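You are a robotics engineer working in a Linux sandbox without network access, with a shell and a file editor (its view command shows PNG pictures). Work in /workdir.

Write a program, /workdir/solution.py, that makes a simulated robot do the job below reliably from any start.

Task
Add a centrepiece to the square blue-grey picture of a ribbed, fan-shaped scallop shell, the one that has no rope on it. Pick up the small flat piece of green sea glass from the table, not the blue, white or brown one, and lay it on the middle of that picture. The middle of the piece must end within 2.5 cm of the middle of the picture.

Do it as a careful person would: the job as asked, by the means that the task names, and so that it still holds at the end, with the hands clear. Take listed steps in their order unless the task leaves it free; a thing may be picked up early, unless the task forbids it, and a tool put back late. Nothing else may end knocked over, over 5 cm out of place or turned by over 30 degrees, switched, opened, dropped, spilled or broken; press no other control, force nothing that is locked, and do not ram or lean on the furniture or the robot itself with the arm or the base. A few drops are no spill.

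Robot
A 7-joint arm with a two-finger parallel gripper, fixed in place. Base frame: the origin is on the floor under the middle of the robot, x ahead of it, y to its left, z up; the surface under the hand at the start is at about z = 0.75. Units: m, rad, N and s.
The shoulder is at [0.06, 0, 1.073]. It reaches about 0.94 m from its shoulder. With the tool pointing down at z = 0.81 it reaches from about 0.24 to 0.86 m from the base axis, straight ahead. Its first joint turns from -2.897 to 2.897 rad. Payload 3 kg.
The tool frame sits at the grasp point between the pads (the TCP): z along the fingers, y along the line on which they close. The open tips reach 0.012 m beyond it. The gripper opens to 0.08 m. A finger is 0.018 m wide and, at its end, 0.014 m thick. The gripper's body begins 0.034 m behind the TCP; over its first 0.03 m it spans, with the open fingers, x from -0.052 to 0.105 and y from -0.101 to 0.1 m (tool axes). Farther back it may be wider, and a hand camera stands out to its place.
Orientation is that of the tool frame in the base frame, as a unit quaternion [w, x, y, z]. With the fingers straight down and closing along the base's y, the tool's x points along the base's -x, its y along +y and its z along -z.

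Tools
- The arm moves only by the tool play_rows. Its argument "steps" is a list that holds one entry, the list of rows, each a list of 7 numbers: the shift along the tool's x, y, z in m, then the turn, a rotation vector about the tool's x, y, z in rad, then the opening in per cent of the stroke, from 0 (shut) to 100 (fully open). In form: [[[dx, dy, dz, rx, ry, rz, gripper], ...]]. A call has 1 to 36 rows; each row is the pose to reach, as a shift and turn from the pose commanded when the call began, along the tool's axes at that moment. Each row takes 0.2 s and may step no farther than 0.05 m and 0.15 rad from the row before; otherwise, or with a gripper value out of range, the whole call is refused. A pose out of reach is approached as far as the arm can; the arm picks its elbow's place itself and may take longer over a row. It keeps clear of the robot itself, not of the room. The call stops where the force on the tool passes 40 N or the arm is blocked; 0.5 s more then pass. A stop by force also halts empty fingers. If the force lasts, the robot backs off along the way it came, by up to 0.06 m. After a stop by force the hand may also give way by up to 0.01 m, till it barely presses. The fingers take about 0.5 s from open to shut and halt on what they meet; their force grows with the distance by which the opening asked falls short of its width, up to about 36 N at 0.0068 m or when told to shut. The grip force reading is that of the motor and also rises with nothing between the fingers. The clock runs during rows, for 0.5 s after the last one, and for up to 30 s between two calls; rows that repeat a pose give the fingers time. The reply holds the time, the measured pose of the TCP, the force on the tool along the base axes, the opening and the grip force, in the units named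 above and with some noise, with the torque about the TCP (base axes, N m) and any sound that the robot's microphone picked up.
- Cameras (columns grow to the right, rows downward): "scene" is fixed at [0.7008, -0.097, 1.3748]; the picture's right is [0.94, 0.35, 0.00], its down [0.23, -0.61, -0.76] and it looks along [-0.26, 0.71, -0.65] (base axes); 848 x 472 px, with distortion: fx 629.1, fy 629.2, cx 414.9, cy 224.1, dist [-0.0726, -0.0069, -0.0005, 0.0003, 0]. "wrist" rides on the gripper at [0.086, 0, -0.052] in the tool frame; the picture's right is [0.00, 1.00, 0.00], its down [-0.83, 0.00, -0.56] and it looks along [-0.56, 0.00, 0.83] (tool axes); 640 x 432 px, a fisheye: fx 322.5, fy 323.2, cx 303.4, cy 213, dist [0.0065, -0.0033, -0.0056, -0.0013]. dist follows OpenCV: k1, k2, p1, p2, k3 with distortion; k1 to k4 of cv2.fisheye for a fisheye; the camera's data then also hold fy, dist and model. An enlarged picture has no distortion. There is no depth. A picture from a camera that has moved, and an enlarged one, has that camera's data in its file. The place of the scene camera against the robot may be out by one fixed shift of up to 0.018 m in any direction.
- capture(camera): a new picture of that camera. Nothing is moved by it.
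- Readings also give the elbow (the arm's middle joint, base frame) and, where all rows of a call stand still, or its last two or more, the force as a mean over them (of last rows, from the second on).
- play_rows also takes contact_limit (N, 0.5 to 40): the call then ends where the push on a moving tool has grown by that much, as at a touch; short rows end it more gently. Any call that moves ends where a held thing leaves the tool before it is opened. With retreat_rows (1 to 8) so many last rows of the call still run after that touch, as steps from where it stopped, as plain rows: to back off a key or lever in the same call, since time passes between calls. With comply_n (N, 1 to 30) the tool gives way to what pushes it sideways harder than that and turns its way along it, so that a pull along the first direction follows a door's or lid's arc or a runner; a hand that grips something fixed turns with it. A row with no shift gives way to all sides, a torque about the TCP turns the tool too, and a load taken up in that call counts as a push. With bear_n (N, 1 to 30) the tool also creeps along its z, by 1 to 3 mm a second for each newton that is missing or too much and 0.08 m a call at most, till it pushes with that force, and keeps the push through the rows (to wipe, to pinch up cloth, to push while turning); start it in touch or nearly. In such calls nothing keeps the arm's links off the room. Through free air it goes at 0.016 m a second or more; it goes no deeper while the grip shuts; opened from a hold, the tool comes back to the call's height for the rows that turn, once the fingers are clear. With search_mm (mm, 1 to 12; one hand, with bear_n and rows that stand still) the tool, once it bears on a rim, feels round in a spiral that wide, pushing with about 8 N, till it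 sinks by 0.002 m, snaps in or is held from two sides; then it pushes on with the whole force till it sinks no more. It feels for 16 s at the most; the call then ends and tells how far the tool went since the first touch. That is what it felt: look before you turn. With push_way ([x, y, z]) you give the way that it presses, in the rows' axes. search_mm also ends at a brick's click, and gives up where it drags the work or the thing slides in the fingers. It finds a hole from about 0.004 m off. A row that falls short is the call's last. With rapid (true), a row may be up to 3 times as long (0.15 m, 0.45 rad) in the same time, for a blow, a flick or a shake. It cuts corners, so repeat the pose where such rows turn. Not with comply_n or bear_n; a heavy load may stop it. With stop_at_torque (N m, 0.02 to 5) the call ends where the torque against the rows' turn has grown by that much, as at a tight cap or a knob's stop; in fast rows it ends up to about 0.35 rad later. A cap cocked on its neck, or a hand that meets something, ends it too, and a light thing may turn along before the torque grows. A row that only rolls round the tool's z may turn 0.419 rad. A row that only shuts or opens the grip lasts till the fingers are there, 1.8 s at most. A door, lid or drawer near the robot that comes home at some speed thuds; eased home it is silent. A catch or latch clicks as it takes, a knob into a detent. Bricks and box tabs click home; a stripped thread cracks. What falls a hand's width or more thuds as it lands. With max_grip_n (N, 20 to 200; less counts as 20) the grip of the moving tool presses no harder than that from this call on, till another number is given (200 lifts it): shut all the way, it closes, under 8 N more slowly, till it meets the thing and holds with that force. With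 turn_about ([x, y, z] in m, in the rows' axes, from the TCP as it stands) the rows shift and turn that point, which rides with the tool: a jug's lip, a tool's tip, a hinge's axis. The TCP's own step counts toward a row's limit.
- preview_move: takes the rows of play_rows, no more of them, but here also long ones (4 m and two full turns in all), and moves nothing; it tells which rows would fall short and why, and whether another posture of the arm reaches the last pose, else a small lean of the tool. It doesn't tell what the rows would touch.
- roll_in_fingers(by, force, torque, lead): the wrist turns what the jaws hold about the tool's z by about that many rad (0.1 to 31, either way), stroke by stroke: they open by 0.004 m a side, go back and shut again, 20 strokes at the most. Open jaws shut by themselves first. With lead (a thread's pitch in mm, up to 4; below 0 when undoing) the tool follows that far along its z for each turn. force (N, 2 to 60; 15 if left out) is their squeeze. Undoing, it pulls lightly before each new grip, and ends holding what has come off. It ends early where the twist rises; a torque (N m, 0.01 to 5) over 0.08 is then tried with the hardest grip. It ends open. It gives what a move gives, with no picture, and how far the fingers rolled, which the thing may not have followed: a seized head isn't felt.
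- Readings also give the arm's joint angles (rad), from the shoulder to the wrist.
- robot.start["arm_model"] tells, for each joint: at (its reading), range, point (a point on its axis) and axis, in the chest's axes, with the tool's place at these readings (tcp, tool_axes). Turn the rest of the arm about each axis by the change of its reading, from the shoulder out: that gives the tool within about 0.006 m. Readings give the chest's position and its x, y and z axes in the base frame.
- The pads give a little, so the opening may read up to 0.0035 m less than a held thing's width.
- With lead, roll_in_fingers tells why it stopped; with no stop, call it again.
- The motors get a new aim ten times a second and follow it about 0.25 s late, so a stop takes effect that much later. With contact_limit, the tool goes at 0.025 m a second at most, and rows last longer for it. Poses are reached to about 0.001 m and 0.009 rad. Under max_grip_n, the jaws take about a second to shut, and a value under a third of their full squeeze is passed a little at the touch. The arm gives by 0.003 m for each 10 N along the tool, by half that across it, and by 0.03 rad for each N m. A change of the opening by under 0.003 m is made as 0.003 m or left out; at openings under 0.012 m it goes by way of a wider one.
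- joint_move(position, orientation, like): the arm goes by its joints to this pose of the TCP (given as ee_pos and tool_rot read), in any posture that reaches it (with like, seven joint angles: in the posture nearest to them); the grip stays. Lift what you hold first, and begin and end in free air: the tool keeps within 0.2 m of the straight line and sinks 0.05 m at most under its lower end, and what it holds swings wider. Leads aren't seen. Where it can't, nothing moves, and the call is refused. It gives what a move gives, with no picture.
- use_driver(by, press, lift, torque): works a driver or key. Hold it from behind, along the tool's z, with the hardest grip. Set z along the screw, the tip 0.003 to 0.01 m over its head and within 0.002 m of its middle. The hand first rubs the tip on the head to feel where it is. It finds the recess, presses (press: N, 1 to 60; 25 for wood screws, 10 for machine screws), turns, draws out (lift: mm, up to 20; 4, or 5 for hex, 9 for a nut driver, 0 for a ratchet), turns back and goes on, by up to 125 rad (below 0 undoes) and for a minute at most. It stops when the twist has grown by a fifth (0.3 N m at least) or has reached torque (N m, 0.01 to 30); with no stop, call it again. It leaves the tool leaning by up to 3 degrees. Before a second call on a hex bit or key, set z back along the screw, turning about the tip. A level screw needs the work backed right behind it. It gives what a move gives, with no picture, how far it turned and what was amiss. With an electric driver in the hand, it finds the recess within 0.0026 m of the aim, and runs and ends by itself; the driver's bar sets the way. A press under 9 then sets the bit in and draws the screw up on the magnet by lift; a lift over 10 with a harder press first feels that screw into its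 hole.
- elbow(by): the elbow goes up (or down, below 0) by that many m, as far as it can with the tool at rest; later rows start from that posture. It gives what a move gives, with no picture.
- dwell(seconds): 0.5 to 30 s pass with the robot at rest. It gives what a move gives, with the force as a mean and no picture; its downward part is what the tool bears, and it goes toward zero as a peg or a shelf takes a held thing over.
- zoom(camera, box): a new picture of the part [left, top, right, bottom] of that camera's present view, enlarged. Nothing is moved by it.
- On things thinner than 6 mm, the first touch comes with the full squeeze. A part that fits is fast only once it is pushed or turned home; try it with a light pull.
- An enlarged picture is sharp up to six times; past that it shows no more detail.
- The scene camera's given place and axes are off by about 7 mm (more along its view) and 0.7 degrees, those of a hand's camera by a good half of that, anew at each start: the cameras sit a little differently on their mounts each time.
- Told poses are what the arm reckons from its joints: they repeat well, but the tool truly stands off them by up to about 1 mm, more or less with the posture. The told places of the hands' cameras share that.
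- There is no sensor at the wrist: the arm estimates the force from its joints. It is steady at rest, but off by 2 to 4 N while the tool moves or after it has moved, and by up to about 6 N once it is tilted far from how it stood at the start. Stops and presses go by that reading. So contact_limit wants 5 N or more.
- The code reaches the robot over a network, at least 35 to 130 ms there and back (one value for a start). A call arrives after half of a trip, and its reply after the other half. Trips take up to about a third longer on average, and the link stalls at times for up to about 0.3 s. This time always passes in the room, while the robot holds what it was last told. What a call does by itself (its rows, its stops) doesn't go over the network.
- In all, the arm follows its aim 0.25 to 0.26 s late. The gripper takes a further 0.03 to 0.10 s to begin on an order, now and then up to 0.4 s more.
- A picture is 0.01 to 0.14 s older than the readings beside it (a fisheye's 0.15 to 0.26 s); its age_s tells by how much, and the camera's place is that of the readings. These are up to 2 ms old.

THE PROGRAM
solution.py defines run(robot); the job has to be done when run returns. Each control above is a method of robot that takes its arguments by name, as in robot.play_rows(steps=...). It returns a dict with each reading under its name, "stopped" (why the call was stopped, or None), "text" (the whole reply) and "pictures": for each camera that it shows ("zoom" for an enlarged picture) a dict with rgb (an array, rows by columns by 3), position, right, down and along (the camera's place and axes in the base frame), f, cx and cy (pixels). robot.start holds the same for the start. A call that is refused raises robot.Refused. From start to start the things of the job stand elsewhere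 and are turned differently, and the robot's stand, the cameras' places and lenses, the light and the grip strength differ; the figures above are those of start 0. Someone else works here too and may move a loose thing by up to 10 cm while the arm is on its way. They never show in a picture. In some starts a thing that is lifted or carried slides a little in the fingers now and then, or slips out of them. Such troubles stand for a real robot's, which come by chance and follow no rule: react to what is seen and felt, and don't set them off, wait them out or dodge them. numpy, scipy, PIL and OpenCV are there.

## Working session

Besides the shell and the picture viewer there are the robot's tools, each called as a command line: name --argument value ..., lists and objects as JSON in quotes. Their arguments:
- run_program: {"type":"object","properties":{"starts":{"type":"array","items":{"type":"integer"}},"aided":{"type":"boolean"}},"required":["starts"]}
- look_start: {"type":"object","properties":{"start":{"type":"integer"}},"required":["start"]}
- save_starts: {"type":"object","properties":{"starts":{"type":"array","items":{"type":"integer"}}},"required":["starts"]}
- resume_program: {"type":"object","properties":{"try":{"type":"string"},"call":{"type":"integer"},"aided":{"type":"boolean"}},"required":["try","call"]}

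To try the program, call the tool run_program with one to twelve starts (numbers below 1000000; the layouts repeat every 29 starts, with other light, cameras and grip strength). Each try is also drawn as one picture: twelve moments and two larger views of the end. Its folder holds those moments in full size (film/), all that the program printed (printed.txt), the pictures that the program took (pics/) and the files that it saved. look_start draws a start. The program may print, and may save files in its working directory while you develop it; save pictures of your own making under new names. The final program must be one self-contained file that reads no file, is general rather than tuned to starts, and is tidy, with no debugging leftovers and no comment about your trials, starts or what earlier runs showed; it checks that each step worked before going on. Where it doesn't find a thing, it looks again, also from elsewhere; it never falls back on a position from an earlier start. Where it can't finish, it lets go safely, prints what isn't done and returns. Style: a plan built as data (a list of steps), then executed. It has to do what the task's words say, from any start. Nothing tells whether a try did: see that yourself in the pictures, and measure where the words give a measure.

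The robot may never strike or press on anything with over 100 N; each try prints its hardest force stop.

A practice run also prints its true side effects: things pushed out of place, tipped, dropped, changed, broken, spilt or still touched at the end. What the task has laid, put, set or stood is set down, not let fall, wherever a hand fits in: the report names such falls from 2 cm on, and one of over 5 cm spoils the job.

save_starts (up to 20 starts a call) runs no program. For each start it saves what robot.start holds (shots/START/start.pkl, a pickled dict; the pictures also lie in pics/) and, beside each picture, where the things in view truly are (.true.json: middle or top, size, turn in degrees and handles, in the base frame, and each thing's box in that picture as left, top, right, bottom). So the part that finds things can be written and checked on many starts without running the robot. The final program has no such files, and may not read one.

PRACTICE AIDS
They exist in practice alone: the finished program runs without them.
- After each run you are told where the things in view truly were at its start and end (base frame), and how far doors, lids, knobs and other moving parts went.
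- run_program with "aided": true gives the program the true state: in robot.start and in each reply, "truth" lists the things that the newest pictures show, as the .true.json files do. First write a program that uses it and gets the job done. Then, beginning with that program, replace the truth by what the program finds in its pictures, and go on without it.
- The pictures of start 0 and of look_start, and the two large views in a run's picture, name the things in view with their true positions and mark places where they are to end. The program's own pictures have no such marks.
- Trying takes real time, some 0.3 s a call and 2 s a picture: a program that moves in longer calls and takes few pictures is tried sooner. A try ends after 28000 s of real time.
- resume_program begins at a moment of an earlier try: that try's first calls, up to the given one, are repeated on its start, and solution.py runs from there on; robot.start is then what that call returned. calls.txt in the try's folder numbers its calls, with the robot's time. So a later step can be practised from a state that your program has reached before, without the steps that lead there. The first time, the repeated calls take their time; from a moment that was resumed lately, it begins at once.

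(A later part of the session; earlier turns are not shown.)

run_program --starts '[15,44,48,58]'

```text
start 15: the program ran to its end; ended at 107 s after 70 calls; force stops 0; side effects: none; picture: runs/016_start15/film.png
truly, at the start (base frame, m): green sea glass middle [0.439, 0.452, 0.753], turned -144.0 degrees; scallop canvas top [0.612, 0.385, 0.767], turned -180.0 degrees; nautilus picture middle [0.221, 0.459, 0.761], turned -177.0 degrees; rope knot middle [0.227, 0.559, 0.78], turned 180.0 degrees; hanging rope middle [0.288, 0.572, 0.772]; hanging rope middle [0.179, 0.603, 0.76]; blue sea glass middle [0.431, 0.5, 0.753], turned -180.0 degrees; brown sea glass middle [0.064, 0.726, 0.753], turned -39.0 degrees
truly, at the end (base frame, m): green sea glass middle [0.611, 0.385, 0.772], turned 174.0 degrees; scallop canvas top [0.612, 0.385, 0.767], turned -180.0 degrees; scallop canvas middle [0.612, 0.385, 0.761], turned -180.0 degrees; black cup middle [0.632, 0.567, 0.772], turned -180.0 degrees; blue sea glass middle [0.431, 0.5, 0.753], turned -180.0 degrees; paper plate middle [0.831, 0.548, 0.758], turned -180.0 degrees; teaspoon middle [0.685, 0.735, 0.757], turned -30.0 degrees; hanging rope middle [0.287, 0.572, 0.772]; bamboo skewer middle [1.0, 0.43, 0.762], turned -124.0 degrees; black brush middle [0.752, 0.755, 0.755], turned -41.0 degrees; pink scallop shell middle [0.58, 0.775, 0.756], turned -165.0 degrees; white scallop shell middle [0.505, 0.76, 0.756], turned 150.0 degrees; nautilus picture middle [0.22, 0.459, 0.761], turned -177.0 degrees; crushed glass jar lid middle [1.007, 0.583, 0.865], turned -172.0 degrees; auger shell middle [0.402, 0.734, 0.757], turned -160.0 degrees; crushed glass jar middle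 [1.007, 0.583, 0.809], turned -172.0 degrees
carry: injected drop: blue
Done: the green sea glass lies 0.1 cm from the middle of the scallop picture.

start 44: the program ran to its end; ended at 105 s after 70 calls; force stops 0; side effects: none; picture: runs/016_start44/film.png
truly, at the start (base frame, m): green sea glass middle [0.439, 0.451, 0.753], turned -144.0 degrees; scallop canvas top [0.612, 0.384, 0.767], turned -180.0 degrees; scallop canvas middle [0.612, 0.384, 0.761], turned -180.0 degrees
truly, at the end (base frame, m): green sea glass middle [0.607, 0.384, 0.772], turned 0.0 degrees; scallop canvas top [0.612, 0.384, 0.767], turned -180.0 degrees; scallop canvas middle [0.612, 0.384, 0.761], turned -180.0 degrees; black cup middle [0.632, 0.566, 0.772], turned 180.0 degrees; blue sea glass middle [0.424, 0.502, 0.753], turned -176.0 degrees; paper plate middle [0.831, 0.548, 0.758], turned 180.0 degrees; teaspoon middle [0.685, 0.735, 0.757], turned -30.0 degrees; hanging rope middle [0.288, 0.572, 0.772]; bamboo skewer middle [1.0, 0.429, 0.762], turned -124.0 degrees; black brush middle [0.752, 0.755, 0.755], turned -41.0 degrees; pink scallop shell middle [0.58, 0.774, 0.756], turned -165.0 degrees; white scallop shell middle [0.505, 0.76, 0.756], turned 150.0 degrees; nautilus picture middle [0.221, 0.459, 0.761], turned -177.0 degrees; auger shell middle [0.402, 0.734, 0.757], turned -160.0 degrees; rope knot middle [0.227, 0.559, 0.78], turned 180.0 degrees; crushed glass jar lid middle [1.008, 0.583, 0.865], turned -172.0 degrees
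carry: injected drop: blue
Done: the green sea glass lies 0.6 cm from the middle of the scallop picture.

start 48: the program ran to its end; ended at 132 s after 84 calls; force stops 0; side effects: none; picture: runs/016_start48/film.png
truly, at the start (base frame, m): green sea glass middle [0.454, 0.575, 0.753], turned 94.0 degrees; scallop canvas top [0.662, 0.384, 0.767], turned -180.0 degrees; scallop canvas middle [0.662, 0.384, 0.761], turned -180.0 degrees; blue sea glass middle [0.481, 0.5, 0.753], turned 180.0 degrees; nautilus picture middle [0.271, 0.459, 0.761], turned -177.0 degrees; hanging rope middle [0.338, 0.572, 0.772]; black cup middle [0.682, 0.566, 0.772], turned 180.0 degrees; rope knot middle [0.277, 0.559, 0.78], turned 180.0 degrees
truly, at the end (base frame, m): green sea glass middle [0.664, 0.384, 0.772], turned 0.0 degrees; scallop canvas top [0.662, 0.384, 0.767], turned -180.0 degrees; scallop canvas middle [0.662, 0.384, 0.761], turned -180.0 degrees; black cup middle [0.682, 0.566, 0.772], turned 180.0 degrees; blue sea glass middle [0.483, 0.499, 0.753], turned 179.0 degrees; paper plate middle [0.881, 0.548, 0.758], turned 180.0 degrees; teaspoon middle [0.735, 0.735, 0.757], turned -30.0 degrees; hanging rope middle [0.338, 0.572, 0.772]; bamboo skewer middle [1.05, 0.429, 0.762], turned -124.0 degrees; black brush middle [0.802, 0.755, 0.755], turned -41.0 degrees; pink scallop shell middle [0.63, 0.774, 0.756], turned -165.0 degrees; white scallop shell middle [0.555, 0.76, 0.756], turned 150.0 degrees; nautilus picture middle [0.271, 0.459, 0.761], turned -177.0 degrees; crushed glass jar lid middle [1.058, 0.583, 0.865], turned -172.0 degrees; auger shell middle [0.452, 0.734, 0.757], turned -160.0 degrees; crushed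 glass jar middle [1.058, 0.583, 0.809], turned -172.0 degrees
line up: the glass has been moved
carry: injected drop: blue
Done: the green sea glass lies 0.1 cm from the middle of the scallop picture.

start 58: the program ran to its end; ended at 131 s after 84 calls; force stops 0; side effects: none; picture: runs/016_start58/film.png
truly, at the start (base frame, m): green sea glass middle [0.476, 0.559, 0.753], turned 137.0 degrees; scallop canvas top [0.662, 0.384, 0.767], turned -180.0 degrees; scallop canvas middle [0.662, 0.384, 0.761], turned -180.0 degrees; blue sea glass middle [0.481, 0.5, 0.753], turned 180.0 degrees
truly, at the end (base frame, m): green sea glass middle [0.661, 0.39, 0.772], turned 52.0 degrees; scallop canvas top [0.662, 0.384, 0.767], turned -180.0 degrees; scallop canvas middle [0.662, 0.384, 0.761], turned -180.0 degrees; black cup middle [0.682, 0.566, 0.772], turned 180.0 degrees; blue sea glass middle [0.48, 0.498, 0.753], turned -178.0 degrees; paper plate middle [0.881, 0.548, 0.758], turned 180.0 degrees; teaspoon middle [0.735, 0.735, 0.757], turned -30.0 degrees; hanging rope middle [0.338, 0.572, 0.772]; black brush middle [0.802, 0.755, 0.755], turned -41.0 degrees; bamboo skewer middle [1.05, 0.429, 0.762], turned -124.0 degrees; pink scallop shell middle [0.63, 0.774, 0.756], turned -165.0 degrees; white scallop shell middle [0.555, 0.76, 0.756], turned 150.0 degrees; nautilus picture middle [0.271, 0.459, 0.761], turned -177.0 degrees; auger shell middle [0.452, 0.734, 0.757], turned -160.0 degrees; crushed glass jar lid middle [1.058, 0.583, 0.865], turned -172.0 degrees; rope knot middle [0.277, 0.559, 0.78], turned 180.0 degrees
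line up: the glass does not show where it was measured
carry: injected drop: blue
Done: the green sea glass lies 0.5 cm from the middle of the scallop picture.
```

```bash
cd /workdir; ls; cat dev/build.sh; wc -l dev/main.py; sed -n 1,330p dev/main.py
```

```text
dev
pics
runs
shots
solution.py
start0
#!/bin/bash
cd /workdir
if [ "$1" = final ]; then cp dev/main.py solution.py
elif [ "$1" = inject ]; then (cat dev/main.py; echo; echo "KINDS = '$2'.split(','); SEED = ${3:-0}"; cat dev/inject.py dev/tail.py) > solution.py
else cat dev/main.py dev/tail.py > solution.py; fi
python3 -c "import ast;ast.parse(open('/workdir/solution.py').read())" && echo built $@
842 dev/main.py
"""Lay the green sea glass on the middle of the scallop picture.

The job is the list PLAN at the end of this file. Every step checks its own
result and, where that is bad, names the step from which to go on.
Lengths are in metres and angles in radians, in the robot's base frame.
"""
from collections import namedtuple

import cv2
import numpy as np
from scipy import ndimage, optimize
from scipy.spatial.distance import cdist
from scipy.spatial.transform import Rotation

# The things of the job.
TABLE_Z = 0.75
PICTURE_Z, PICTURE_SIDE = TABLE_Z + 0.017, 0.204
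GLASS_LENGTH, GLASS_WIDTH, GLASS_THICKNESS = 0.031, 0.022, 0.006
FLAT_THINGS_Z = TABLE_Z + 0.023       # pictures, rope and shells stay under this
CUP_Z, CUP_RADIUS = TABLE_Z + 0.044, 0.028
GOAL_RADIUS = 0.025

# The scallop's dark outline and ribs, about the middle of its square picture.
SCALLOP_CORNERS = 0.001 * np.array([
    (-2, 68), (16, 66), (31, 60), (48, 50), (61, 38), (71, 24), (77, 10), (79, -4),
    (71, -14), (66, -25), (67, -40), (67, -54), (63, -62), (48, -67), (34, -71),
    (20, -78), (8, -82), (-2, -79), (-12, -69), (-24, -62), (-42, -57), (-51, -50),
    (-66, -35), (-77, -22), (-80, -5), (-79, 10), (-75, 24), (-67, 37), (-51, 51),
    (-35, 61), (-20, 66)])
SCALLOP_RIBS = 0.001 * np.array([
    [(-66, -31), (-25, -41)], [(-77, -4), (-40, -26)], [(-66, 28), (-22, -17)],
    [(-49, 49), (-17, -5)], [(-20, 61), (-7, 16)], [(4, 62), (7, 17)],
    [(27, 59), (24, 30)], [(48, 45), (39, 20)]])
HINGE_BEADS = ((0.036, -0.050), 0.020)  # middle and radius of the heap of teal beads
BARE_FAN = ((-0.040, 0.012), 0.030)     # the same for the ribbed part with few beads

# The robot.
SHOULDER = np.array([0.06, 0.0, 1.073])
ARM_LENGTH = 0.719                      # shoulder to wrist, stretched
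WRIST_BEHIND, WRIST_ASIDE = 0.207, 0.088
STROKE = 0.08
TIP, FINGER_WIDTH, FINGER_THICKNESS = 0.012, 0.018, 0.014
TWIST_RANGE = (-1.6, 3.2)               # turns of the hand that the last joint allows
GRIP_N, TOUCH_N = 25, 6

# Heights of the tool.
SEARCH_Z = TABLE_Z + 0.37             # clear of the chair's back
LOOK_Z = TABLE_Z + 0.14
CARRY_Z = TABLE_Z + 0.05
HOVER = 0.038

Scallop = namedtuple("Scallop", "xy turn scale")
Glass = namedtuple("Glass", "xy z outline misfit")
Look = namedtuple("Look", "photo glass")
Grasp = namedtuple("Grasp", "pose opening")
Obstacles = namedtuple("Obstacles", "clutter cups picture")


class StepFailed(Exception):
    """A step's own check found that it did not work."""


# ---------------------------------------------------------------- geometry

def unit(angle):
    return np.array([np.cos(angle), np.sin(angle)])


def turned(points, angle):
    c, s = unit(angle)
    return np.asarray(points) @ np.array([[c, s], [-s, c]])


def distance(a, b):
    return float(np.linalg.norm(np.subtract(a, b)))


def bearing(xy):
    return float(np.arctan2(xy[1] - SHOULDER[1], xy[0] - SHOULDER[0]))


def grid(xs, ys):
    return np.array([(x, y) for x in xs for y in ys])


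def make_pose(xy, z, twist, lean=(0.0, 0.0)):
    """A pose is [x, y, z, yaw, lean x, lean y].

    At twist 0 the hand's camera is on the robot's side and looks outward.
    The lean is the way in which the fingers point off the vertical.
    """
    return np.array([xy[0], xy[1], z, bearing(xy) + twist, lean[0], lean[1]])


def rotation(pose):
    lean = Rotation.from_rotvec([pose[5], -pose[4], 0.0])
    return lean * Rotation.from_euler("z", pose[3]) * Rotation.from_quat([0, 1, 0, 0])


def at_height(pose, z):
    return np.concatenate([pose[:2], [z], pose[3:]])


def shifted_to(pose, xy):
    """The same hold on another place: the hand swings round with the arm."""
    swing = bearing(xy) - bearing(pose)
    return np.array([xy[0], xy[1], pose[2], pose[3] + swing, *turned(pose[4:], swing)])


def spare_reach(pose):
    """By how much the arm could still stretch at this pose."""
    along = rotation(pose).apply([0, 0, 1])
    to_flange = pose[:3] - WRIST_BEHIND * along - SHOULDER
    axial = to_flange @ along
    radial = np.linalg.norm(to_flange - axial * along) - WRIST_ASIDE
    return ARM_LENGTH - float(np.hypot(axial, radial))


def within_reach(pose, most_lean=0.4):
    """The pose, leant outward and then drawn in as far as the arm needs."""
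    pose, outward = pose.copy(), unit(bearing(pose))
    while spare_reach(pose) < 0.012 and np.hypot(*(pose[:2] - SHOULDER[:2])) > 0.4:
        if pose[4:] @ outward < most_lean:
            pose[4:] += 0.03 * outward
        else:
            pose[:2] -= 0.005 * outward
    return pose


def tip_depth(pose):
    """How far the lowest corner of a fingertip lies under the tool's point."""
    lean = np.hypot(*pose[4:])
    return TIP * np.cos(lean) + FINGER_WIDTH / 2 * np.sin(lean)


# ------------------------------------------------------------------ seeing

class Photo:
    """A camera's picture, with its colours as logarithms relative to white."""

    def __init__(self, picture, hand=None):
        """hand is given for a picture of the camera that rides on it."""
        self.data = picture
        self.position = np.asarray(picture["position"], float)
        self.fingers = None
        if hand:
            self.position = self.position + hand.rotation.apply(hand.camera_shift)
            gap = 0.0 if hand.holding else hand.state["opening"]
            self.fingers = np.asarray(hand.state["ee_pos"]), hand.rotation.as_matrix(), gap
        self.axes = np.array([picture[name] for name in ("right", "down", "along")])
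        rgb = np.asarray(picture["rgb"], np.float32) + 2
        pixels = rgb[::4, ::4].reshape(-1, 3)
        light = pixels.mean(axis=1)
        neutral = ((pixels.max(axis=1) < 1.3 * pixels.min(axis=1)) & (pixels.max(axis=1) < 254)
                   & (light > 0.6 * np.percentile(light, 90)))
        white = np.median(pixels[neutral], axis=0) if neutral.sum() > 50 else np.full(3, 220.0)
        self.colours = np.log(rgb / white).astype(np.float32)

    def project(self, points):
        """Columns and rows of these points, and whether the picture shows them."""
        x, y, z = np.moveaxis((points - self.position) @ self.axes.T, -1, 0)
        k = self.data.get("dist", np.zeros(5))
        off_axis = np.hypot(x, y) + 1e-9
        angle = np.arctan2(off_axis, z)
        if self.data.get("model") == "fisheye":
            gain = angle * np.polyval([k[3], k[2], k[1], k[0], 1], angle ** 2) / off_axis
            a, b = gain * x, gain * y
        else:
            a, b = x / np.maximum(z, 0.01), y / np.maximum(z, 0.01)
            r2 = a * a + b * b
            gain = np.polyval([k[4], k[1], k[0], 1], r2)
            a, b = (a * gain + 2 * k[2] * a * b + k[3] * (r2 + 2 * a * a),
                    b * gain + 2 * k[3] * a * b + k[2] * (r2 + 2 * b * b))
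        u = self.data["f"] * a + self.data["cx"]
        v = self.data.get("fy", self.data["f"]) * b + self.data["cy"]
        rows, columns = self.colours.shape[:2]
        shown = (angle < 1.0) & (u >= 0) & (u <= columns - 1) & (v >= 0) & (v <= rows - 1)
        if self.fingers:
            shown &= ~self.behind_fingers(points)
        return np.clip(u, 0, columns - 1), np.clip(v, 0, rows - 1), shown

    def behind_fingers(self, points):
        tool, axes, gap = self.fingers
        eye, rays = (self.position - tool) @ axes, (points - self.position) @ axes
        to_front = (FINGER_WIDTH / 2 - eye[0]) / np.minimum(rays[..., 0], -1e-6)
        aside = np.abs(eye[1] + to_front * rays[..., 1]) - gap / 2
        depth = eye[2] + to_front * rays[..., 2]
        reach = TIP + (0.003 if gap else 0.012)
        inner, outer = -0.002 - 0.1 * gap, 0.019 if gap else 0.029
        return (depth < -0.022) | ((depth < reach) & (inner < aside) & (aside < outer))

    def colours_at(self, points):
        """Colours at a two-dimensional array of points, and whether they are shown."""
        u, v, shown = self.project(points)
        colours = cv2.remap(self.colours, u.astype(np.float32), v.astype(np.float32),
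                            cv2.INTER_LINEAR)
        return colours * shown[..., None].astype(np.float32), shown


class TopView:
    """A square of a level plane, redrawn from a photo as seen from straight above."""

    def __init__(self, photo, centre, half, z, cell):
        steps = np.arange(-half, half, cell)
        self.origin, self.cell = np.asarray(centre[:2]) - half, cell
        x, y = np.meshgrid(centre[0] + steps, centre[1] + steps)
        self.colours, shown = photo.colours_at(np.dstack([x, y, np.full_like(x, z)]))
        self.shown = shown.astype(np.float32)

    def to_base(self, pixels):
        return self.origin + self.cell * np.asarray(pixels, float)

    def sample(self, image, points):
        columns, rows = ((points - self.origin) / self.cell).T
        return ndimage.map_coordinates(image, [rows, columns], output=float, order=1)

    def blur(self, image, sigma):
        return cv2.GaussianBlur(image.astype(np.float32), (0, 0), sigma / self.cell)

    def morph(self, image, operation, radius):
        size = 2 * max(1, round(radius / self.cell)) + 1
        disc = cv2.getStructuringElement(cv2.MORPH_ELLIPSE, (size, size))
        return cv2.morphologyEx(image, operation, disc)

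    def dark_lines(self):
        """From 0 to 1: how much darker a thin line is than both of its sides."""
        light = self.blur(self.colours.mean(axis=2), 0.0007)
        darker = self.morph(light, cv2.MORPH_BLACKHAT, 0.004)
        return np.clip(darker / 0.25, 0, 1) * self.morph(self.shown, cv2.MORPH_ERODE, 0.003)

    def blobs(self, mask):
        """The convex outlines of a mask's blobs, with the share of each that is filled."""
        contours, _ = cv2.findContours(mask, cv2.RETR_EXTERNAL, cv2.CHAIN_APPROX_SIMPLE)
        for contour in contours:
            hull = cv2.convexHull(contour)
            moments = cv2.moments(hull)
            if moments["m00"] > 4:
                middle = self.to_base([moments["m10"] / moments["m00"],
                                       moments["m01"] / moments["m00"]])
                yield (middle, self.to_base(hull[:, 0]) - middle,
                       cv2.contourArea(contour) / moments["m00"])


def scallop_lines():
    """Points on the scallop's outline and ribs, and points on the plain paint beside them."""
    outline = np.stack([SCALLOP_CORNERS, np.roll(SCALLOP_CORNERS, -1, axis=0)], axis=1)
    on, beside = [], []
    for start, end in np.concatenate([outline, SCALLOP_RIBS]):
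        length = distance(start, end)
        count = round(length / 0.005)
        points = start + np.outer((np.arange(count) + 0.5) / count, end - start)
        on.append(points)
        beside.append(points + 0.006 * turned(end - start, np.pi / 2) / length)
    return np.concatenate(on), np.concatenate(beside)


def disc_points(middle, radius):
    points = grid(*[np.arange(-radius, radius, 0.004)] * 2)
    return points[np.hypot(*points.T) < radius] + middle


def tealness(colours):
    return np.clip((colours[..., 1] - colours[..., 0] - 0.05) / 0.25, 0, 1)


def guess_scallops(photo, centre, half):
    """The likeliest places and turns of a fan-shaped outline with beads at its hinge."""
    view = TopView(photo, centre, half + 0.09, PICTURE_Z, 0.002)
    lines, teal = (view.blur(image, 0.003)[::2, ::2].copy()
                   for image in (view.dark_lines(), tealness(view.colours)))
    cell, size = 2 * view.cell, 51

    def stencil(wanted, unwanted, turn):
        kernel = np.zeros((size, size), np.float32)
        for points, sign in ((wanted, 1), (unwanted, -1)):
            columns, rows = np.round(turned(points, turn) / cell).astype(int).T + size // 2
            np.add.at(kernel, (rows, columns), sign / len(points))
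        return kernel

    drawing, beads = scallop_lines(), (disc_points(*HINGE_BEADS), disc_points(*BARE_FAN))
    turns = np.radians(np.arange(0, 360, 10))
    scores = np.array([cv2.filter2D(lines, -1, stencil(*drawing, turn))
                       + 0.2 * cv2.filter2D(teal, -1, stencil(*beads, turn)) for turn in turns])
    peaks = np.argwhere(scores == ndimage.maximum_filter(scores, (7, 13, 13), mode="wrap"))
    peaks = peaks[np.argsort(-scores[tuple(peaks.T)])[:3]]
    return [(view.to_base([2 * column, 2 * row]), turns[k]) for k, row, column in peaks]


def fit_scallop(photo, xy, turn):
    """Fit the drawing from a guess. Gives the share of its lines that is truly there, too."""
    view = TopView(photo, xy, 0.135, PICTURE_Z, 0.001)
    lines, (on, beside) = view.dark_lines(), scallop_lines()
    dark = view.blur(lines, 0.001)

    def placed(points, fit):
        return xy + 0.01 * fit[:2] + (1 + 0.1 * fit[3]) * turned(points, turn + 0.1 * fit[2])

    def matches(fit):
        return view.sample(dark, placed(on, fit)) - view.sample(dark, placed(beside, fit))

    def best_shift(turn_and_size):
        fit, reach = np.array([0, 0, *turn_and_size]), 16

        def patches(image, points):
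            columns, rows = np.round((placed(points, fit) - view.origin) / view.cell).astype(int).T
            windows = np.lib.stride_tricks.sliding_window_view(image, (2 * reach + 1,) * 2)
            return windows[rows - reach, columns - reach, ::2, ::2]

        scores = (patches(dark, on) - patches(dark, beside)).mean(axis=0)
        row, column = np.unravel_index(scores.argmax(), scores.shape)
        return scores.max(), 0.1 * (2 * column - reach), 0.1 * (2 * row - reach), *turn_and_size

    fit = np.array(max(map(best_shift, grid(np.linspace(-4, 4, 21), np.linspace(-1.2, 1.2, 11))))[1:])
    simplex = fit + np.vstack([np.zeros(4), 0.1 * np.eye(4)])
    fit = optimize.minimize(lambda f: -matches(f).mean(), fit, method="Nelder-Mead",
                            options={"initial_simplex": simplex, "xatol": 0.005}).x
    shown = view.sample(view.shown, placed(on, fit)) * view.sample(view.shown, placed(beside, fit))
    present = np.sum(shown * np.clip(matches(fit) / 0.25, -1, 1)) / max(shown.sum(), 0.7 * len(on))
    return present, Scallop(placed(np.zeros(2), fit), turn + 0.1 * fit[2], 1 + 0.1 * fit[3])


def find_scallop(photo, centre, half):
    """The scallop picture within half of centre, or None."""
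    fits = [fit_scallop(photo, *guess) for guess in guess_scallops(photo, centre, half)]
    present, scallop = max(fits, key=lambda fit: fit[0])
    return scallop if present > 0.58 else None


def is_green(colours):
    """Green as the glass is: blue glass and teal beads hold more blue, and the beads are dark."""
```

```bash
cd /workdir; sed -n 330,900p dev/main.py
```

```text
    """Green as the glass is: blue glass and teal beads hold more blue, and the beads are dark."""
    over_red, over_blue = colours[..., 1] - colours[..., 0], colours[..., 1] - colours[..., 2]
    return ((over_red > 0.17) & (over_blue > 0.07) & (over_blue > 0.22 * over_red)
            & (over_blue < 0.4) & (colours[..., 1] > -0.9))


def find_glass(photo, centre, half, z=TABLE_Z + GLASS_THICKNESS / 2):
    """The smooth green blobs of the glass's size within half of centre, best first."""
    view = TopView(photo, centre, half, z, float(np.clip(half / 300, 0.0005, 0.0015)))
    colours = view.blur(view.colours, 0.0005)
    green = is_green(colours)
    glint = (colours[..., 1] > -0.25) & (colours[..., 1] - colours[..., 0] > 0.06)
    glint &= view.morph(green.astype(np.uint8), cv2.MORPH_CLOSE, 0.004) > 0
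    mask = ndimage.binary_fill_holes(green | glint).astype(np.uint8)
    mask = view.morph(mask, cv2.MORPH_OPEN, 0.0035)
    speckle = np.abs(colours[..., 1] - view.blur(colours[..., 1], 0.002))
    found = []
    for middle, outline, filled in view.blobs(mask):
        sides = cv2.minAreaRect((1000 * outline).astype(np.float32))[1]
        width, length = 0.001 * np.sort(sides) + view.cell
        rim = middle + 1.5 * outline
        inside = middle + np.concatenate([share * outline for share in (0.2, 0.45, 0.7)])
        misfit = (abs(np.log(length / GLASS_LENGTH)) + abs(np.log(width / GLASS_WIDTH))
                  + 2 * (1 - filled) + 5 * np.median(view.sample(speckle, inside))
                  + view.sample(mask, rim).mean())
        whole = view.sample(view.shown, middle + 1.1 * outline).min() > 0.5
        if whole and misfit < 1.0:
            found.append(Glass(middle, z, outline, misfit))
    return sorted(found, key=lambda glass: glass.misfit)


def find_cups(photo):
    """The middles of black things of a cup's size, which stand taller than the rest."""
    view = TopView(photo, photo.position, 0.3, CUP_Z, 0.002)
    black = (view.colours.max(axis=2) < -1.8).astype(np.uint8)
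    black = view.morph(view.morph(black, cv2.MORPH_CLOSE, 0.004), cv2.MORPH_OPEN, 0.012)
    return [middle for middle, outline, _ in view.blobs(black)
            if 0.018 < np.hypot(*outline.T).max() < 0.05]


def clutter_round(photo, glass):
    """A top view round the glass, and in it the edges of things that fingers could land on."""
    view = TopView(photo, glass.xy, 0.06, glass.z, 0.0005)
    colours = view.blur(view.colours, 0.001)
    edges = view.morph(colours, cv2.MORPH_GRADIENT, 0.0015).max(axis=2) > 0.16
    wood = (colours[..., 0] - colours[..., 2] > 0.4).astype(np.uint8)
    wood = view.morph(view.morph(wood, cv2.MORPH_OPEN, 0.009), cv2.MORPH_DILATE, 0.007)
    itself = np.zeros_like(wood)
    corners = (glass.xy + glass.outline - view.origin) / view.cell
    cv2.fillConvexPoly(itself, np.round(corners).astype(np.int32), 1)
    itself = view.morph(itself, cv2.MORPH_DILATE, 0.006)
    return view, (edges & (wood == 0) & (itself == 0)).astype(np.float32)


def triangulate(looks):
    """The point nearest to the rays through the glass, and by how much they miss it."""
    eyes = [photo.position for photo, _ in looks]
    rays = [np.append(glass.xy, glass.z) - photo.position for photo, glass in looks]
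    across = [np.eye(3) - np.outer(ray, ray) / (ray @ ray) for ray in rays]
    point = np.linalg.lstsq(sum(across), sum(a @ eye for a, eye in zip(across, eyes)),
                            rcond=None)[0]
    return point, max(np.linalg.norm(a @ (point - eye)) for a, eye in zip(across, eyes))


def agreed_looks(looks):
    """The looks with the glass found anew at its true height, or None if they disagree."""
    point, miss = triangulate(looks)
    if miss > 0.003 or not -0.006 < point[2] - TABLE_Z < 0.045:
        return None
    z = TABLE_Z + GLASS_THICKNESS / 2 if point[2] < TABLE_Z + GLASS_THICKNESS else point[2]
    found = [find_glass(photo, point, 0.035, z) for photo, _ in looks]
    return [Look(look.photo, best[0]) for look, best in zip(looks, found)] if all(found) else None


# ------------------------------------------------------- choosing a grasp

BODY_UNDERSIDE = np.array(
    [(x, y, -0.034) for x in np.linspace(-0.03, 0.03, 4) for y in np.linspace(-0.1, 0.1, 11)]
    + [(x, y, -0.034) for x in (-0.052, 0.07, 0.09, 0.105) for y in (-0.018, 0.0, 0.018)])


def grasp_pose(glass, twist, lean, aside):
    """The pose with the fingertips down beside the glass.

    The hand leans about the line on which it closes, so that both tips stay level,
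    and then takes the glass nearer to the low corner of the pads.
    """
    forward = unit(bearing(glass.xy) + twist)
    pose = make_pose(glass.xy, 0.0, twist, lean * forward)
    towards_low_corner = np.clip(0.02 * lean, -0.004, 0.004)
    pose[:2] -= rotation(pose).apply([towards_low_corner + aside, 0, TIP - 0.003])[:2]
    pose[2] = glass.z - GLASS_THICKNESS / 2 + tip_depth(pose)
    return pose


def risk_of_touching(grasp, glass, obstacles):
    """A cost that grows as the fingers or the gripper's body come near other things."""
    position, axes = grasp.pose[:3], rotation(grasp.pose).as_matrix()
    half_x, half_y = FINGER_WIDTH / 2, grasp.opening / 2 + FINGER_THICKNESS + 0.001
    swept = grid(np.linspace(-half_x, half_x, 9), np.linspace(-half_y, half_y, 41))
    swept = position + np.c_[swept, np.full(len(swept), TIP)] @ axes.T
    body = position + BODY_UNDERSIDE @ axes.T
    if body[:, 2].min() < FLAT_THINGS_Z:
        return np.inf
    cluttered = min(view.sample(edges, swept[:, :2]).mean() for view, edges in obstacles.clutter)
    risk = min(2.5, 40 * cluttered) + 3 * cluttered
    if glass.z < PICTURE_Z:
        picture = obstacles.picture
        from_middle = np.abs(turned(swept[:, :2] - picture.xy, -picture.turn)).max(axis=1).min()
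        risk += 500 * max(0.0, PICTURE_SIDE / 2 + 0.003 - from_middle)
    if obstacles.cups:
        points = np.concatenate([body, swept[::8]])
        over_cup = cdist(points[:, :2], obstacles.cups).min(axis=1) < CUP_RADIUS + 0.012
        risk += 300 * np.max(over_cup * np.clip(CUP_Z + 0.004 - points[:, 2], 0, 0.01))
    return risk


def choose_grasp(glass, obstacles, failed):
    """The best grasp: across the narrow way, upright, in reach and clear of other things.

    It keeps away from the failed grasps. Gives None if the glass is out of reach.
    """
    best, lowest_cost = None, np.inf
    for twist in np.arange(*TWIST_RANGE, 0.08):
        width = np.ptp(turned(glass.outline, -bearing(glass.xy) - twist)[:, 1])
        for lean in np.sign(np.cos(twist)) * np.arange(0, 0.46, 0.05):
            for aside in np.linspace(-0.0075, 0.0075, 7) if lean == 0 else [0.0]:
                grasp = Grasp(grasp_pose(glass, twist, lean, aside), width + 0.012)
                spare = spare_reach(grasp.pose)
                if spare < 0.002:
                    break
                cost = ((width - GLASS_WIDTH) / 0.009 + 0.08 * abs(twist - 0.3) + 4 * abs(lean)
                        + (aside / 0.008) ** 2 + 80 * max(0.0, 0.014 - spare)
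                        + sum(likeness(grasp, other) for other in failed)
                        + risk_of_touching(grasp, glass, obstacles))
                if cost < lowest_cost:
                    best, lowest_cost = grasp, cost
            if spare > 0.014:
                break
    return best


def likeness(grasp, other):
    """From 0 to 1.6: how alike two grasps are in their place and their line of closing."""
    apart = distance(grasp.pose[:2], other.pose[:2])
    return np.cos(grasp.pose[3] - other.pose[3]) ** 8 * ((apart < 0.015) + 0.6 * (apart < 0.002))


# ---------------------------------------------------------------- the hand

class Hand:
    """Moves the arm by poses, works the gripper and takes photos."""

    def __init__(self, robot):
        self.robot = robot
        self.state = robot.start
        self.opening = STROKE
        self.camera_shift = np.zeros(3)  # how far the hand's camera sits off, in the tool frame

    @property
    def rotation(self):
        w, x, y, z = self.state["tool_rot"]
        return Rotation.from_quat([x, y, z, w])

    @property
    def pose(self):
        position, along = self.state["ee_pos"], self.rotation.apply([0, 0, 1])
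        lean = along[:2] * np.arccos(np.clip(-along[2], -1, 1)) / max(np.hypot(*along[:2]), 1e-9)
        upright = Rotation.from_rotvec([-lean[1], lean[0], 0]) * self.rotation
        forward = upright.apply([-1, 0, 0])
        lowest = np.mean(TWIST_RANGE) - np.pi
        twist = np.arctan2(forward[1], forward[0]) - bearing(position)
        return make_pose(position, position[2], (twist - lowest) % (2 * np.pi) + lowest, lean)

    @property
    def holding(self):
        return self.opening == 0 and self.state["opening"] > 0.002

    def play(self, rows, **options):
        grip = 100 * self.opening / STROKE
        rows = [[float(value) for value in (*row, grip)] for row in rows]
        self.state = self.robot.play_rows(steps=[rows], **options)
        return self.state["stopped"]

    def move(self, target, step=0.035, **options):
        """Go straight to a pose. Gives the reason if the move was stopped."""
        start = self.pose
        change = target - start
        count = int(max(np.linalg.norm(change[:3]) / step, np.linalg.norm(change[3:]) / 0.12)) + 1
        path = [start + change * k / count for k in range(1, count + 1)] + [target]
        for first in range(0, len(path), 22):
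            origin, inverse = self.state["ee_pos"], self.rotation.inv()
            stopped = self.play([[*inverse.apply(pose[:3] - origin),
                                  *(inverse * rotation(pose)).as_rotvec()]
                                 for pose in path[first:first + 22]], **options)
            if stopped:
                return stopped
        return None

    def travel(self, target):
        """Go to a pose through free air: up first, then over, then down."""
        clear_z = max(target[2], self.pose[2] - 0.03, LOOK_Z - 0.02)
        if self.pose[2] < clear_z - 0.025:
            self.move(at_height(self.pose, clear_z - 0.02))
        stopped = self.move(at_height(target, clear_z))
        if not stopped and target[2] < clear_z:
            stopped = self.move(target)
        if stopped:
            raise StepFailed(f"the arm was stopped on its way ({stopped})")

    def feel_down(self, pose):
        """Lower the hand ever more slowly till it touches; pose is where that is expected."""
        held = self.holding
        for above, step in ((0.010, 0.004), (0.003, 0.0012), (-0.005, 0.0006)):
            if self.pose[2] > pose[2] + above + step:
                self.move(at_height(pose, pose[2] + above), step=step, contact_limit=TOUCH_N)
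            if self.holding != held:
                break

    def set_opening(self, opening):
        self.opening = min(opening, STROKE)
        self.play([np.zeros(6)] * 2, max_grip_n=GRIP_N)
        for _ in range(4):
            if abs(self.state["opening"] - self.opening) < 0.003 or (
                    opening == 0 and self.state["finger_force"] > 0.4 * GRIP_N):
                break
            self.play([np.zeros(6)] * 2)

    def photo(self, camera="wrist"):
        picture = self.robot.capture(camera=camera)["pictures"][camera]
        return Photo(picture, self if camera == "wrist" else None)

    def green_between_fingers(self):
        photo = self.photo()
        photo.fingers = None
        between = grid(np.linspace(-0.014, 0.014, 15), np.linspace(-0.007, 0.007, 8))
        points = self.state["ee_pos"] + self.rotation.apply(
            np.c_[between, np.full(len(between), TIP - 0.004)])
        return is_green(photo.colours_at(points[None])[0]).mean() > 0.25


# ----------------------------------------------------------------- the job

class Job:
    """What is known so far, and the steps of the plan."""

    def __init__(self, robot):
        self.hand = Hand(robot)
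        scene = Photo(robot.start["pictures"]["scene"])
        self.first_photos = [scene, Photo(robot.start["pictures"]["wrist"], self.hand)]
        drop = (TABLE_Z - scene.position[2]) / scene.axes[2, 2]
        self.work_area = (scene.position + drop * scene.axes[2])[:2]
        self.picture = None
        self.glass = None
        self.clutter = []
        self.cups = []
        self.grasp = None
        self.held_at = None        # the held glass's middle, in the tool frame
        self.held_height = None    # from the tool's point down to the held glass's underside
        self.failed_grasps = []
        self.false_glass = []      # places where nearer looks showed no glass
        self.lost_from_view = []   # places where the lowered hand's camera showed no glass
        self.times_laid = 0
        self.off_middle = None

    def look_at(self, xy, twist, z=LOOK_Z):
        self.hand.travel(within_reach(make_pose(xy, z, twist)))
        photo = self.hand.photo()
        self.cups += find_cups(photo)
        return photo

    def photos_to_search(self, last_seen):
        """Ever more photos: first of where the thing was last seen, then from high above."""
        if last_seen is None:
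            yield from self.first_photos
        else:
            for twist in (0.0, 1.5, 3.0):
                yield self.look_at(last_seen.xy, twist, LOOK_Z + 0.06)
        middle = self.picture.xy if self.picture else self.work_area
        sideways = 0.25 * unit(bearing(middle) + np.pi / 2)
        for place in (middle, middle + sideways, middle - sideways):
            for twist in (-1.4, 0.0, 1.5, 3.0):
                yield self.look_at(place, twist, SEARCH_Z)
            yield self.hand.photo("scene")

    def sight_glass(self, near):
        """Look at the glass from side after side. Gives two looks that agree, or None."""
        twists = sorted((-0.5, 1.1), key=lambda t: abs(bearing(near) + t - self.hand.pose[3]))
        earlier_looks = []
        for twist in twists + [0.3, -1.3, 1.9, 2.7]:
            photo = self.look_at(near, twist)
            for glass in find_glass(photo, near, 0.15)[:1]:
                for earlier in earlier_looks:
                    looks = agreed_looks([earlier, Look(photo, glass)])
                    if looks:
                        return looks
                earlier_looks.insert(0, Look(photo, glass))
                near = glass.xy
        return None

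    def glass_is_hidden(self):
        """It went from view as the hand came down, yet was then measured at the same place."""
        return any(distance(self.glass.xy, xy) < 0.004 for xy in self.lost_from_view)

    def find_picture(self):
        for photo in self.photos_to_search(self.picture):
            scallop = find_scallop(photo, self.work_area, 0.7)
            if scallop:
                self.picture = scallop
                return
        raise StepFailed("the scallop picture was not found")

    def measure_picture(self):
        """Looks from three sides give the picture's middle and how the camera truly sits."""
        equations, places, rises, turns = [], [], [], []
        near = self.picture.xy
        for twist in (-0.9, 0.3, 1.5, 2.3, -0.3, 0.9):
            photo = self.look_at(near, twist, LOOK_Z + 0.02)
            scallop = find_scallop(photo, near, 0.1)
            if scallop:
                foot, height = photo.position[:2], photo.position[2] - PICTURE_Z
                near = foot + (scallop.xy - foot) / scallop.scale
                equations.append(np.c_[np.eye(2), -self.hand.rotation.as_matrix()[:2, :2]])
                places.append(near)
                rises.append(height * (1 / scallop.scale - 1))
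                turns.append(unit(scallop.turn))
            if len(places) == 3:
                break
        else:
            raise StepFailed("the scallop picture does not show from near by")
        equations, places = np.concatenate(equations), np.concatenate(places)
        solution = np.linalg.lstsq(equations, places, rcond=None)[0]
        if np.abs(equations @ solution - places).max() > 0.003:
            raise StepFailed("the looks at the picture do not agree")
        self.picture = Scallop(solution[:2], np.arctan2(*np.sum(turns, axis=0)[::-1]), 1.0)
        self.hand.camera_shift += np.append(solution[2:], -np.mean(rises))

    def find_glass(self):
        for photo in self.photos_to_search(self.glass):
            for glass in find_glass(photo, self.work_area, 0.7):
                in_reach = distance(glass.xy, SHOULDER[:2]) < 0.92
                if in_reach and sum(distance(glass.xy, xy) < 0.04 for xy in self.false_glass) < 2:
                    self.glass = glass
                    return
        raise StepFailed("the green sea glass was not found")

    def measure_glass(self):
        looks = self.sight_glass(self.glass.xy)
        if not looks:
            self.false_glass.append(self.glass.xy)
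            raise StepFailed("nearer looks do not show the glass where it was expected")
        self.glass = looks[0].glass._replace(
            xy=np.mean([look.glass.xy for look in looks], axis=0),
            outline=np.concatenate([look.glass.outline for look in looks]))
        self.clutter = [clutter_round(*look) for look in looks]

    def line_up(self):
        """Hover over the glass and see that it still lies as it was measured."""
        obstacles = Obstacles(self.clutter, self.cups, self.picture)
        self.grasp = choose_grasp(self.glass, obstacles, self.failed_grasps)
        if self.grasp is None:
            raise StepFailed("the glass lies out of reach")
        self.hand.set_opening(self.grasp.opening)
        self.hand.travel(at_height(self.grasp.pose, self.grasp.pose[2] + HOVER))
        found = find_glass(self.hand.photo(), self.glass.xy, 0.15, self.glass.z)
        if found and distance(found[0].xy, self.glass.xy) > 0.012:
            self.glass = found[0]
            raise StepFailed("the glass has been moved")
        in_place = found and distance(found[0].xy, self.glass.xy) < 0.004
        if not in_place and not self.glass_is_hidden():
            self.lost_from_view.append(self.glass.xy)
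            raise StepFailed("the glass does not show where it was measured")

    def reach_down(self):
        hand, pose = self.hand, self.grasp.pose
        hand.feel_down(pose)
        on_table = self.glass.z < TABLE_Z + GLASS_THICKNESS
        if hand.pose[2] > pose[2] + (0.004 if on_table else 0.007):
            self.failed_grasps.append(self.grasp)
            raise StepFailed("the fingers met something before they were down")
        if not self.glass_is_hidden() and not hand.green_between_fingers():
            self.lost_from_view.append(self.glass.xy)
            raise StepFailed("the glass does not show between the fingers")

    def pick_up(self):
        hand, pose = self.hand, self.grasp.pose
        hand.set_opening(0)
        from_tool = np.append(self.glass.xy, self.glass.z) - hand.pose[:3]
        self.held_at = hand.rotation.inv().apply(from_tool) * [1, 0, 1]
        self.held_height = tip_depth(pose) + max(0.0, hand.pose[2] - pose[2])
        if hand.holding and hand.state["opening"] < 1.15 * GLASS_LENGTH:
            hand.move(at_height(hand.pose, max(CARRY_Z, hand.pose[2] + 0.015)), step=0.015)
        else:
            hand.set_opening(self.grasp.opening)
        if not hand.holding or not hand.green_between_fingers():
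            self.failed_grasps.append(self.grasp)
            raise StepFailed("the fingers do not hold the glass")

    def carry_to(self, xy, z=CARRY_Z):
        """Carry the glass low over the table to a place, or higher where a cup is in the way.

        Gives the pose at which the glass would rest on the picture there.
        """
        hand = self.hand
        way = np.linspace(hand.pose[:2], xy, 30)
        if self.cups and cdist(way, self.cups).min() < CUP_RADIUS + 0.035:
            z = max(z, CUP_Z + TIP + 0.003)
        z = max(z, hand.pose[2])
        target = shifted_to(hand.pose, xy - hand.rotation.apply(self.held_at)[:2])
        target = within_reach(at_height(target, PICTURE_Z + self.held_height), most_lean=0.3)
        stopped = None
        if hand.pose[2] < z - 0.003:
            stopped = hand.move(at_height(hand.pose, z), step=0.015)
        if not stopped and hand.holding:
            stopped = hand.move(at_height(target, z), step=0.025)
        self.glass = self.glass._replace(xy=hand.pose[:2])
        if not hand.holding:
            raise StepFailed("the glass slipped out of the fingers")
        if stopped:
            raise StepFailed(f"the arm was stopped while carrying ({stopped})")
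        return target

    def carry(self):
        """Bring the glass over the picture's middle, as the hand's camera now sees it."""
        for z in (CARRY_Z, CARRY_Z, CARRY_Z + 0.03, LOOK_Z, LOOK_Z):
            self.carry_to(self.picture.xy, z)
            scallop = find_scallop(self.hand.photo(), self.picture.xy, 0.15)
            if scallop:
                moved = distance(scallop.xy, self.picture.xy) > 0.005
                self.picture = scallop
                if not moved:
                    return
        raise StepFailed("the scallop picture is not under the hand")

    def set_down(self):
        """Lower the glass till it rests on the picture, and only then let go."""
        hand = self.hand
        pose = self.carry_to(self.picture.xy)
        hand.feel_down(at_height(pose, pose[2] + 0.002))
        if not hand.holding:
            raise StepFailed("the glass slipped out of the fingers")
        if hand.pose[2] > pose[2] + 0.016:
            raise StepFailed("the hand met something above the picture")
        hand.set_opening(hand.state["opening"] + 0.014)
        self.times_laid += 1

    def check(self):
        """Measure, with the hand clear, how far the glass lies from the picture's middle."""
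        offsets = []
        for photo, glass in self.sight_glass(self.picture.xy) or []:
            scallop = find_scallop(photo, self.picture.xy, 0.15)
            if scallop:
                self.picture = scallop
                offsets.append(distance(glass.xy, scallop.xy))
        if not offsets:
            raise StepFailed("the glass could not be measured against the picture")
        self.off_middle = float(np.mean(offsets))
        if self.off_middle > (0.6 if self.times_laid < 3 else 0.9) * GOAL_RADIUS:
            raise StepFailed(f"the glass lies {100 * self.off_middle:.1f} cm off the middle")

    def withdraw(self):
        """Put a held glass back where it was taken from, then lift the open hand clear."""
        hand = self.hand
        if hand.holding:
            hand.move(at_height(hand.pose, max(hand.pose[2], CARRY_Z)))
            hand.move(at_height(self.grasp.pose, hand.pose[2]), step=0.025)
            hand.feel_down(self.grasp.pose)
        if hand.opening == 0:
            hand.set_opening(self.grasp.opening)
        if hand.pose[2] < LOOK_Z - 0.01:
            hand.move(at_height(hand.pose, LOOK_Z))
        if hand.opening < STROKE:
            hand.set_opening(STROKE)


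Step = namedtuple("Step", "name action retry_from")

PLAN = [
    Step("find the picture", Job.find_picture, None),
    Step("measure the picture", Job.measure_picture, "find the picture"),
    Step("find the glass", Job.find_glass, None),
    Step("measure the glass", Job.measure_glass, "find the glass"),
    Step("line up", Job.line_up, "find the glass"),
    Step("reach down", Job.reach_down, "find the glass"),
    Step("pick up", Job.pick_up, "find the glass"),
    Step("carry", Job.carry, "find the picture"),
    Step("set down", Job.set_down, "find the picture"),
    Step("check", Job.check, "find the picture"),
]
MOST_RETRIES = 14


def run(robot):
    job = Job(robot)
    names = [step.name for step in PLAN]
    index = retries = 0
    while index < len(PLAN):
        step = PLAN[index]
        try:
            step.action(job)
            index += 1
        except (StepFailed, robot.Refused) as trouble:
            print(f"{step.name}: {trouble}")
            job.withdraw()
            retries += 1
            if step.retry_from is None or retries > MOST_RETRIES:
                print("Not done: the green sea glass is not known to lie on the middle of the "
                      f"scallop picture. Steps left: {', '.join(names[index:])}.")
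                return
            index = names.index(step.retry_from)
    job.withdraw()
    print(f"Done: the green sea glass lies {100 * job.off_middle:.1f} cm from the middle "
          "of the scallop picture.")
```

```bash
cd /workdir; ls dev runs | head -120; cat dev/tr.sh; cat dev/tail.py; ls shots | sort -n | tr '\n' ' '
```

```text
dev:
a.png
aided.py
avg.npy
b.png
build.sh
ev_between.py
ev_cups.py
ev_glass.py
ev_sc2.py
ev_scallop.py
geo.py
inject.py
kinds.py
main.py
o1
o2
sc0.pkl
sc1.pkl
scene_0.png
scene_12.png
scene_18.png
scene_6.png
sheet.py
t1.py
t2.py
t3.py
tab.py
tail.py
tr.sh
vis_scallop.py
wrist_0.png
wrist_12.png
wrist_18.png
wrist_6.png

runs:
002_start0
002_start2
002_start4
003_start1
003_start10
003_start11
003_start12
003_start13
003_start14
003_start3
003_start5
003_start6
003_start7
003_start8
003_start9
006_start0
007_start0
008_start1
008_start11
008_start12
008_start13
008_start14
008_start9
009_start10
009_start34
009_start38
009_start4
009_start40
009_start41
009_start42
009_start43
010_start16
010_start18
010_start19
010_start2
010_start3
010_start6
011_start2
012_start2
013_start12
013_start14
013_start16
013_start17
013_start37
013_start45
013_start7
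013_start8
014_start29
014_start30
014_start31
014_start32
014_start33
014_start35
014_start36
014_start39
015_start46
015_start47
015_start5
016_start15
016_start44
016_start48
016_start58
#!/bin/bash
# tr.sh run pattern starts...
r=$1; p=$2; shift; shift
for s in "$@"; do echo == $s; grep -E "$p" /workdir/runs/${r}_start$s/trace.txt | sed 's/np.float64//g; s/array//g; s/ shift \[.*\] gz/ gz/; s/ shift \[[^]]*\]$//; s/stopped in row/row/; s/the force on the tool changed by as much as was asked.*z 0/touch z 0/' | cut -c1-200; done


# ---- development tracing
import time as _time
np.set_printoptions(precision=4, suppress=True, linewidth=200)


_builtin_print = print


def _log(*a):
    with open('trace.txt', 'a') as f:
        _builtin_print(*a, file=f)


def print(*a):
    _log('>>>', *a)
    _builtin_print(*a)


def _trace():
    print = _log
    def wrap_step(step):
        def action(job):
            t = _time.process_time()
            try:
                step.action(job)
            finally:
                h = job.hand
                print(f"[{h.state['clock']:.1f}s cpu {_time.process_time()-t:.1f}] {step.name}: pose {h.pose} open {h.state['opening']:.4f} pic {job.picture and job.picture.xy} glass {job.glass and job.glass.xy} shift {h.camera_shift}"
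                      + (f" gz {job.glass.z:.4f} misfit {job.glass.misfit:.2f} cups {np.round(job.cups,3).tolist()}" if step.name == 'measure the glass' and job.glass else ""))
        return step._replace(action=action)
    PLAN[:] = [wrap_step(s) for s in PLAN]
    play = Hand.play
    def traced_play(self, rows, **o):
        r = play(self, rows, **o)
        if r or 'contact_limit' in o:
            print("   play", len(rows), o, '->', r and r[:100], 'z %.4f' % self.state['ee_pos'][2], 'F', np.round(self.state['wrist_force'], 1))
        return r
    Hand.play = traced_play
    global fit_scallop, find_scallop, choose_grasp, triangulate
    fs = find_scallop
    ff = fit_scallop
    best = []
    def traced_fit(*a):
        r = ff(*a); best.append(r[0]); return r
    def traced_fs(photo, c, h):
        best.clear()
        r = fs(photo, c, h)
        print("   scallop", np.round(best, 2), r and (r.xy, round(r.turn, 3), round(r.scale, 4)))
        return r
    fit_scallop, find_scallop = traced_fit, traced_fs
    cg = choose_grasp
    def traced_cg(*a):
        r = cg(*a); print("   grasp", r, r and ('twist %.2f aside' % (r.pose[3]-bearing(r.pose)), r.pose[:2]-a[0].xy)); return r
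    choose_grasp = traced_cg
    tr = triangulate
    def traced_tr(l):
        r = tr(l); print("   triangulate", r[0], 'miss %.4f' % r[1], [(x.glass.xy, round(x.glass.misfit,2)) for x in l]); return r
    triangulate = traced_tr
_trace()

_run = run


def run(robot):
    for cam in ("scene", "wrist"):
        if cam not in robot.start["pictures"]:
            robot.start["pictures"][cam] = robot.capture(camera=cam)["pictures"][cam]
    _run(robot)
0 1 2 3 4 5 6 7 8 9 10 11 12 13 14 15 16 17 18 19 29 30 31 32 33 34 35 36 37 38 39 40 41 42 43 44 45 46 47 48 58 59 60 61 62 63 64 65 66 67 68 69 70 71 72 73 74 75 76 77 
```

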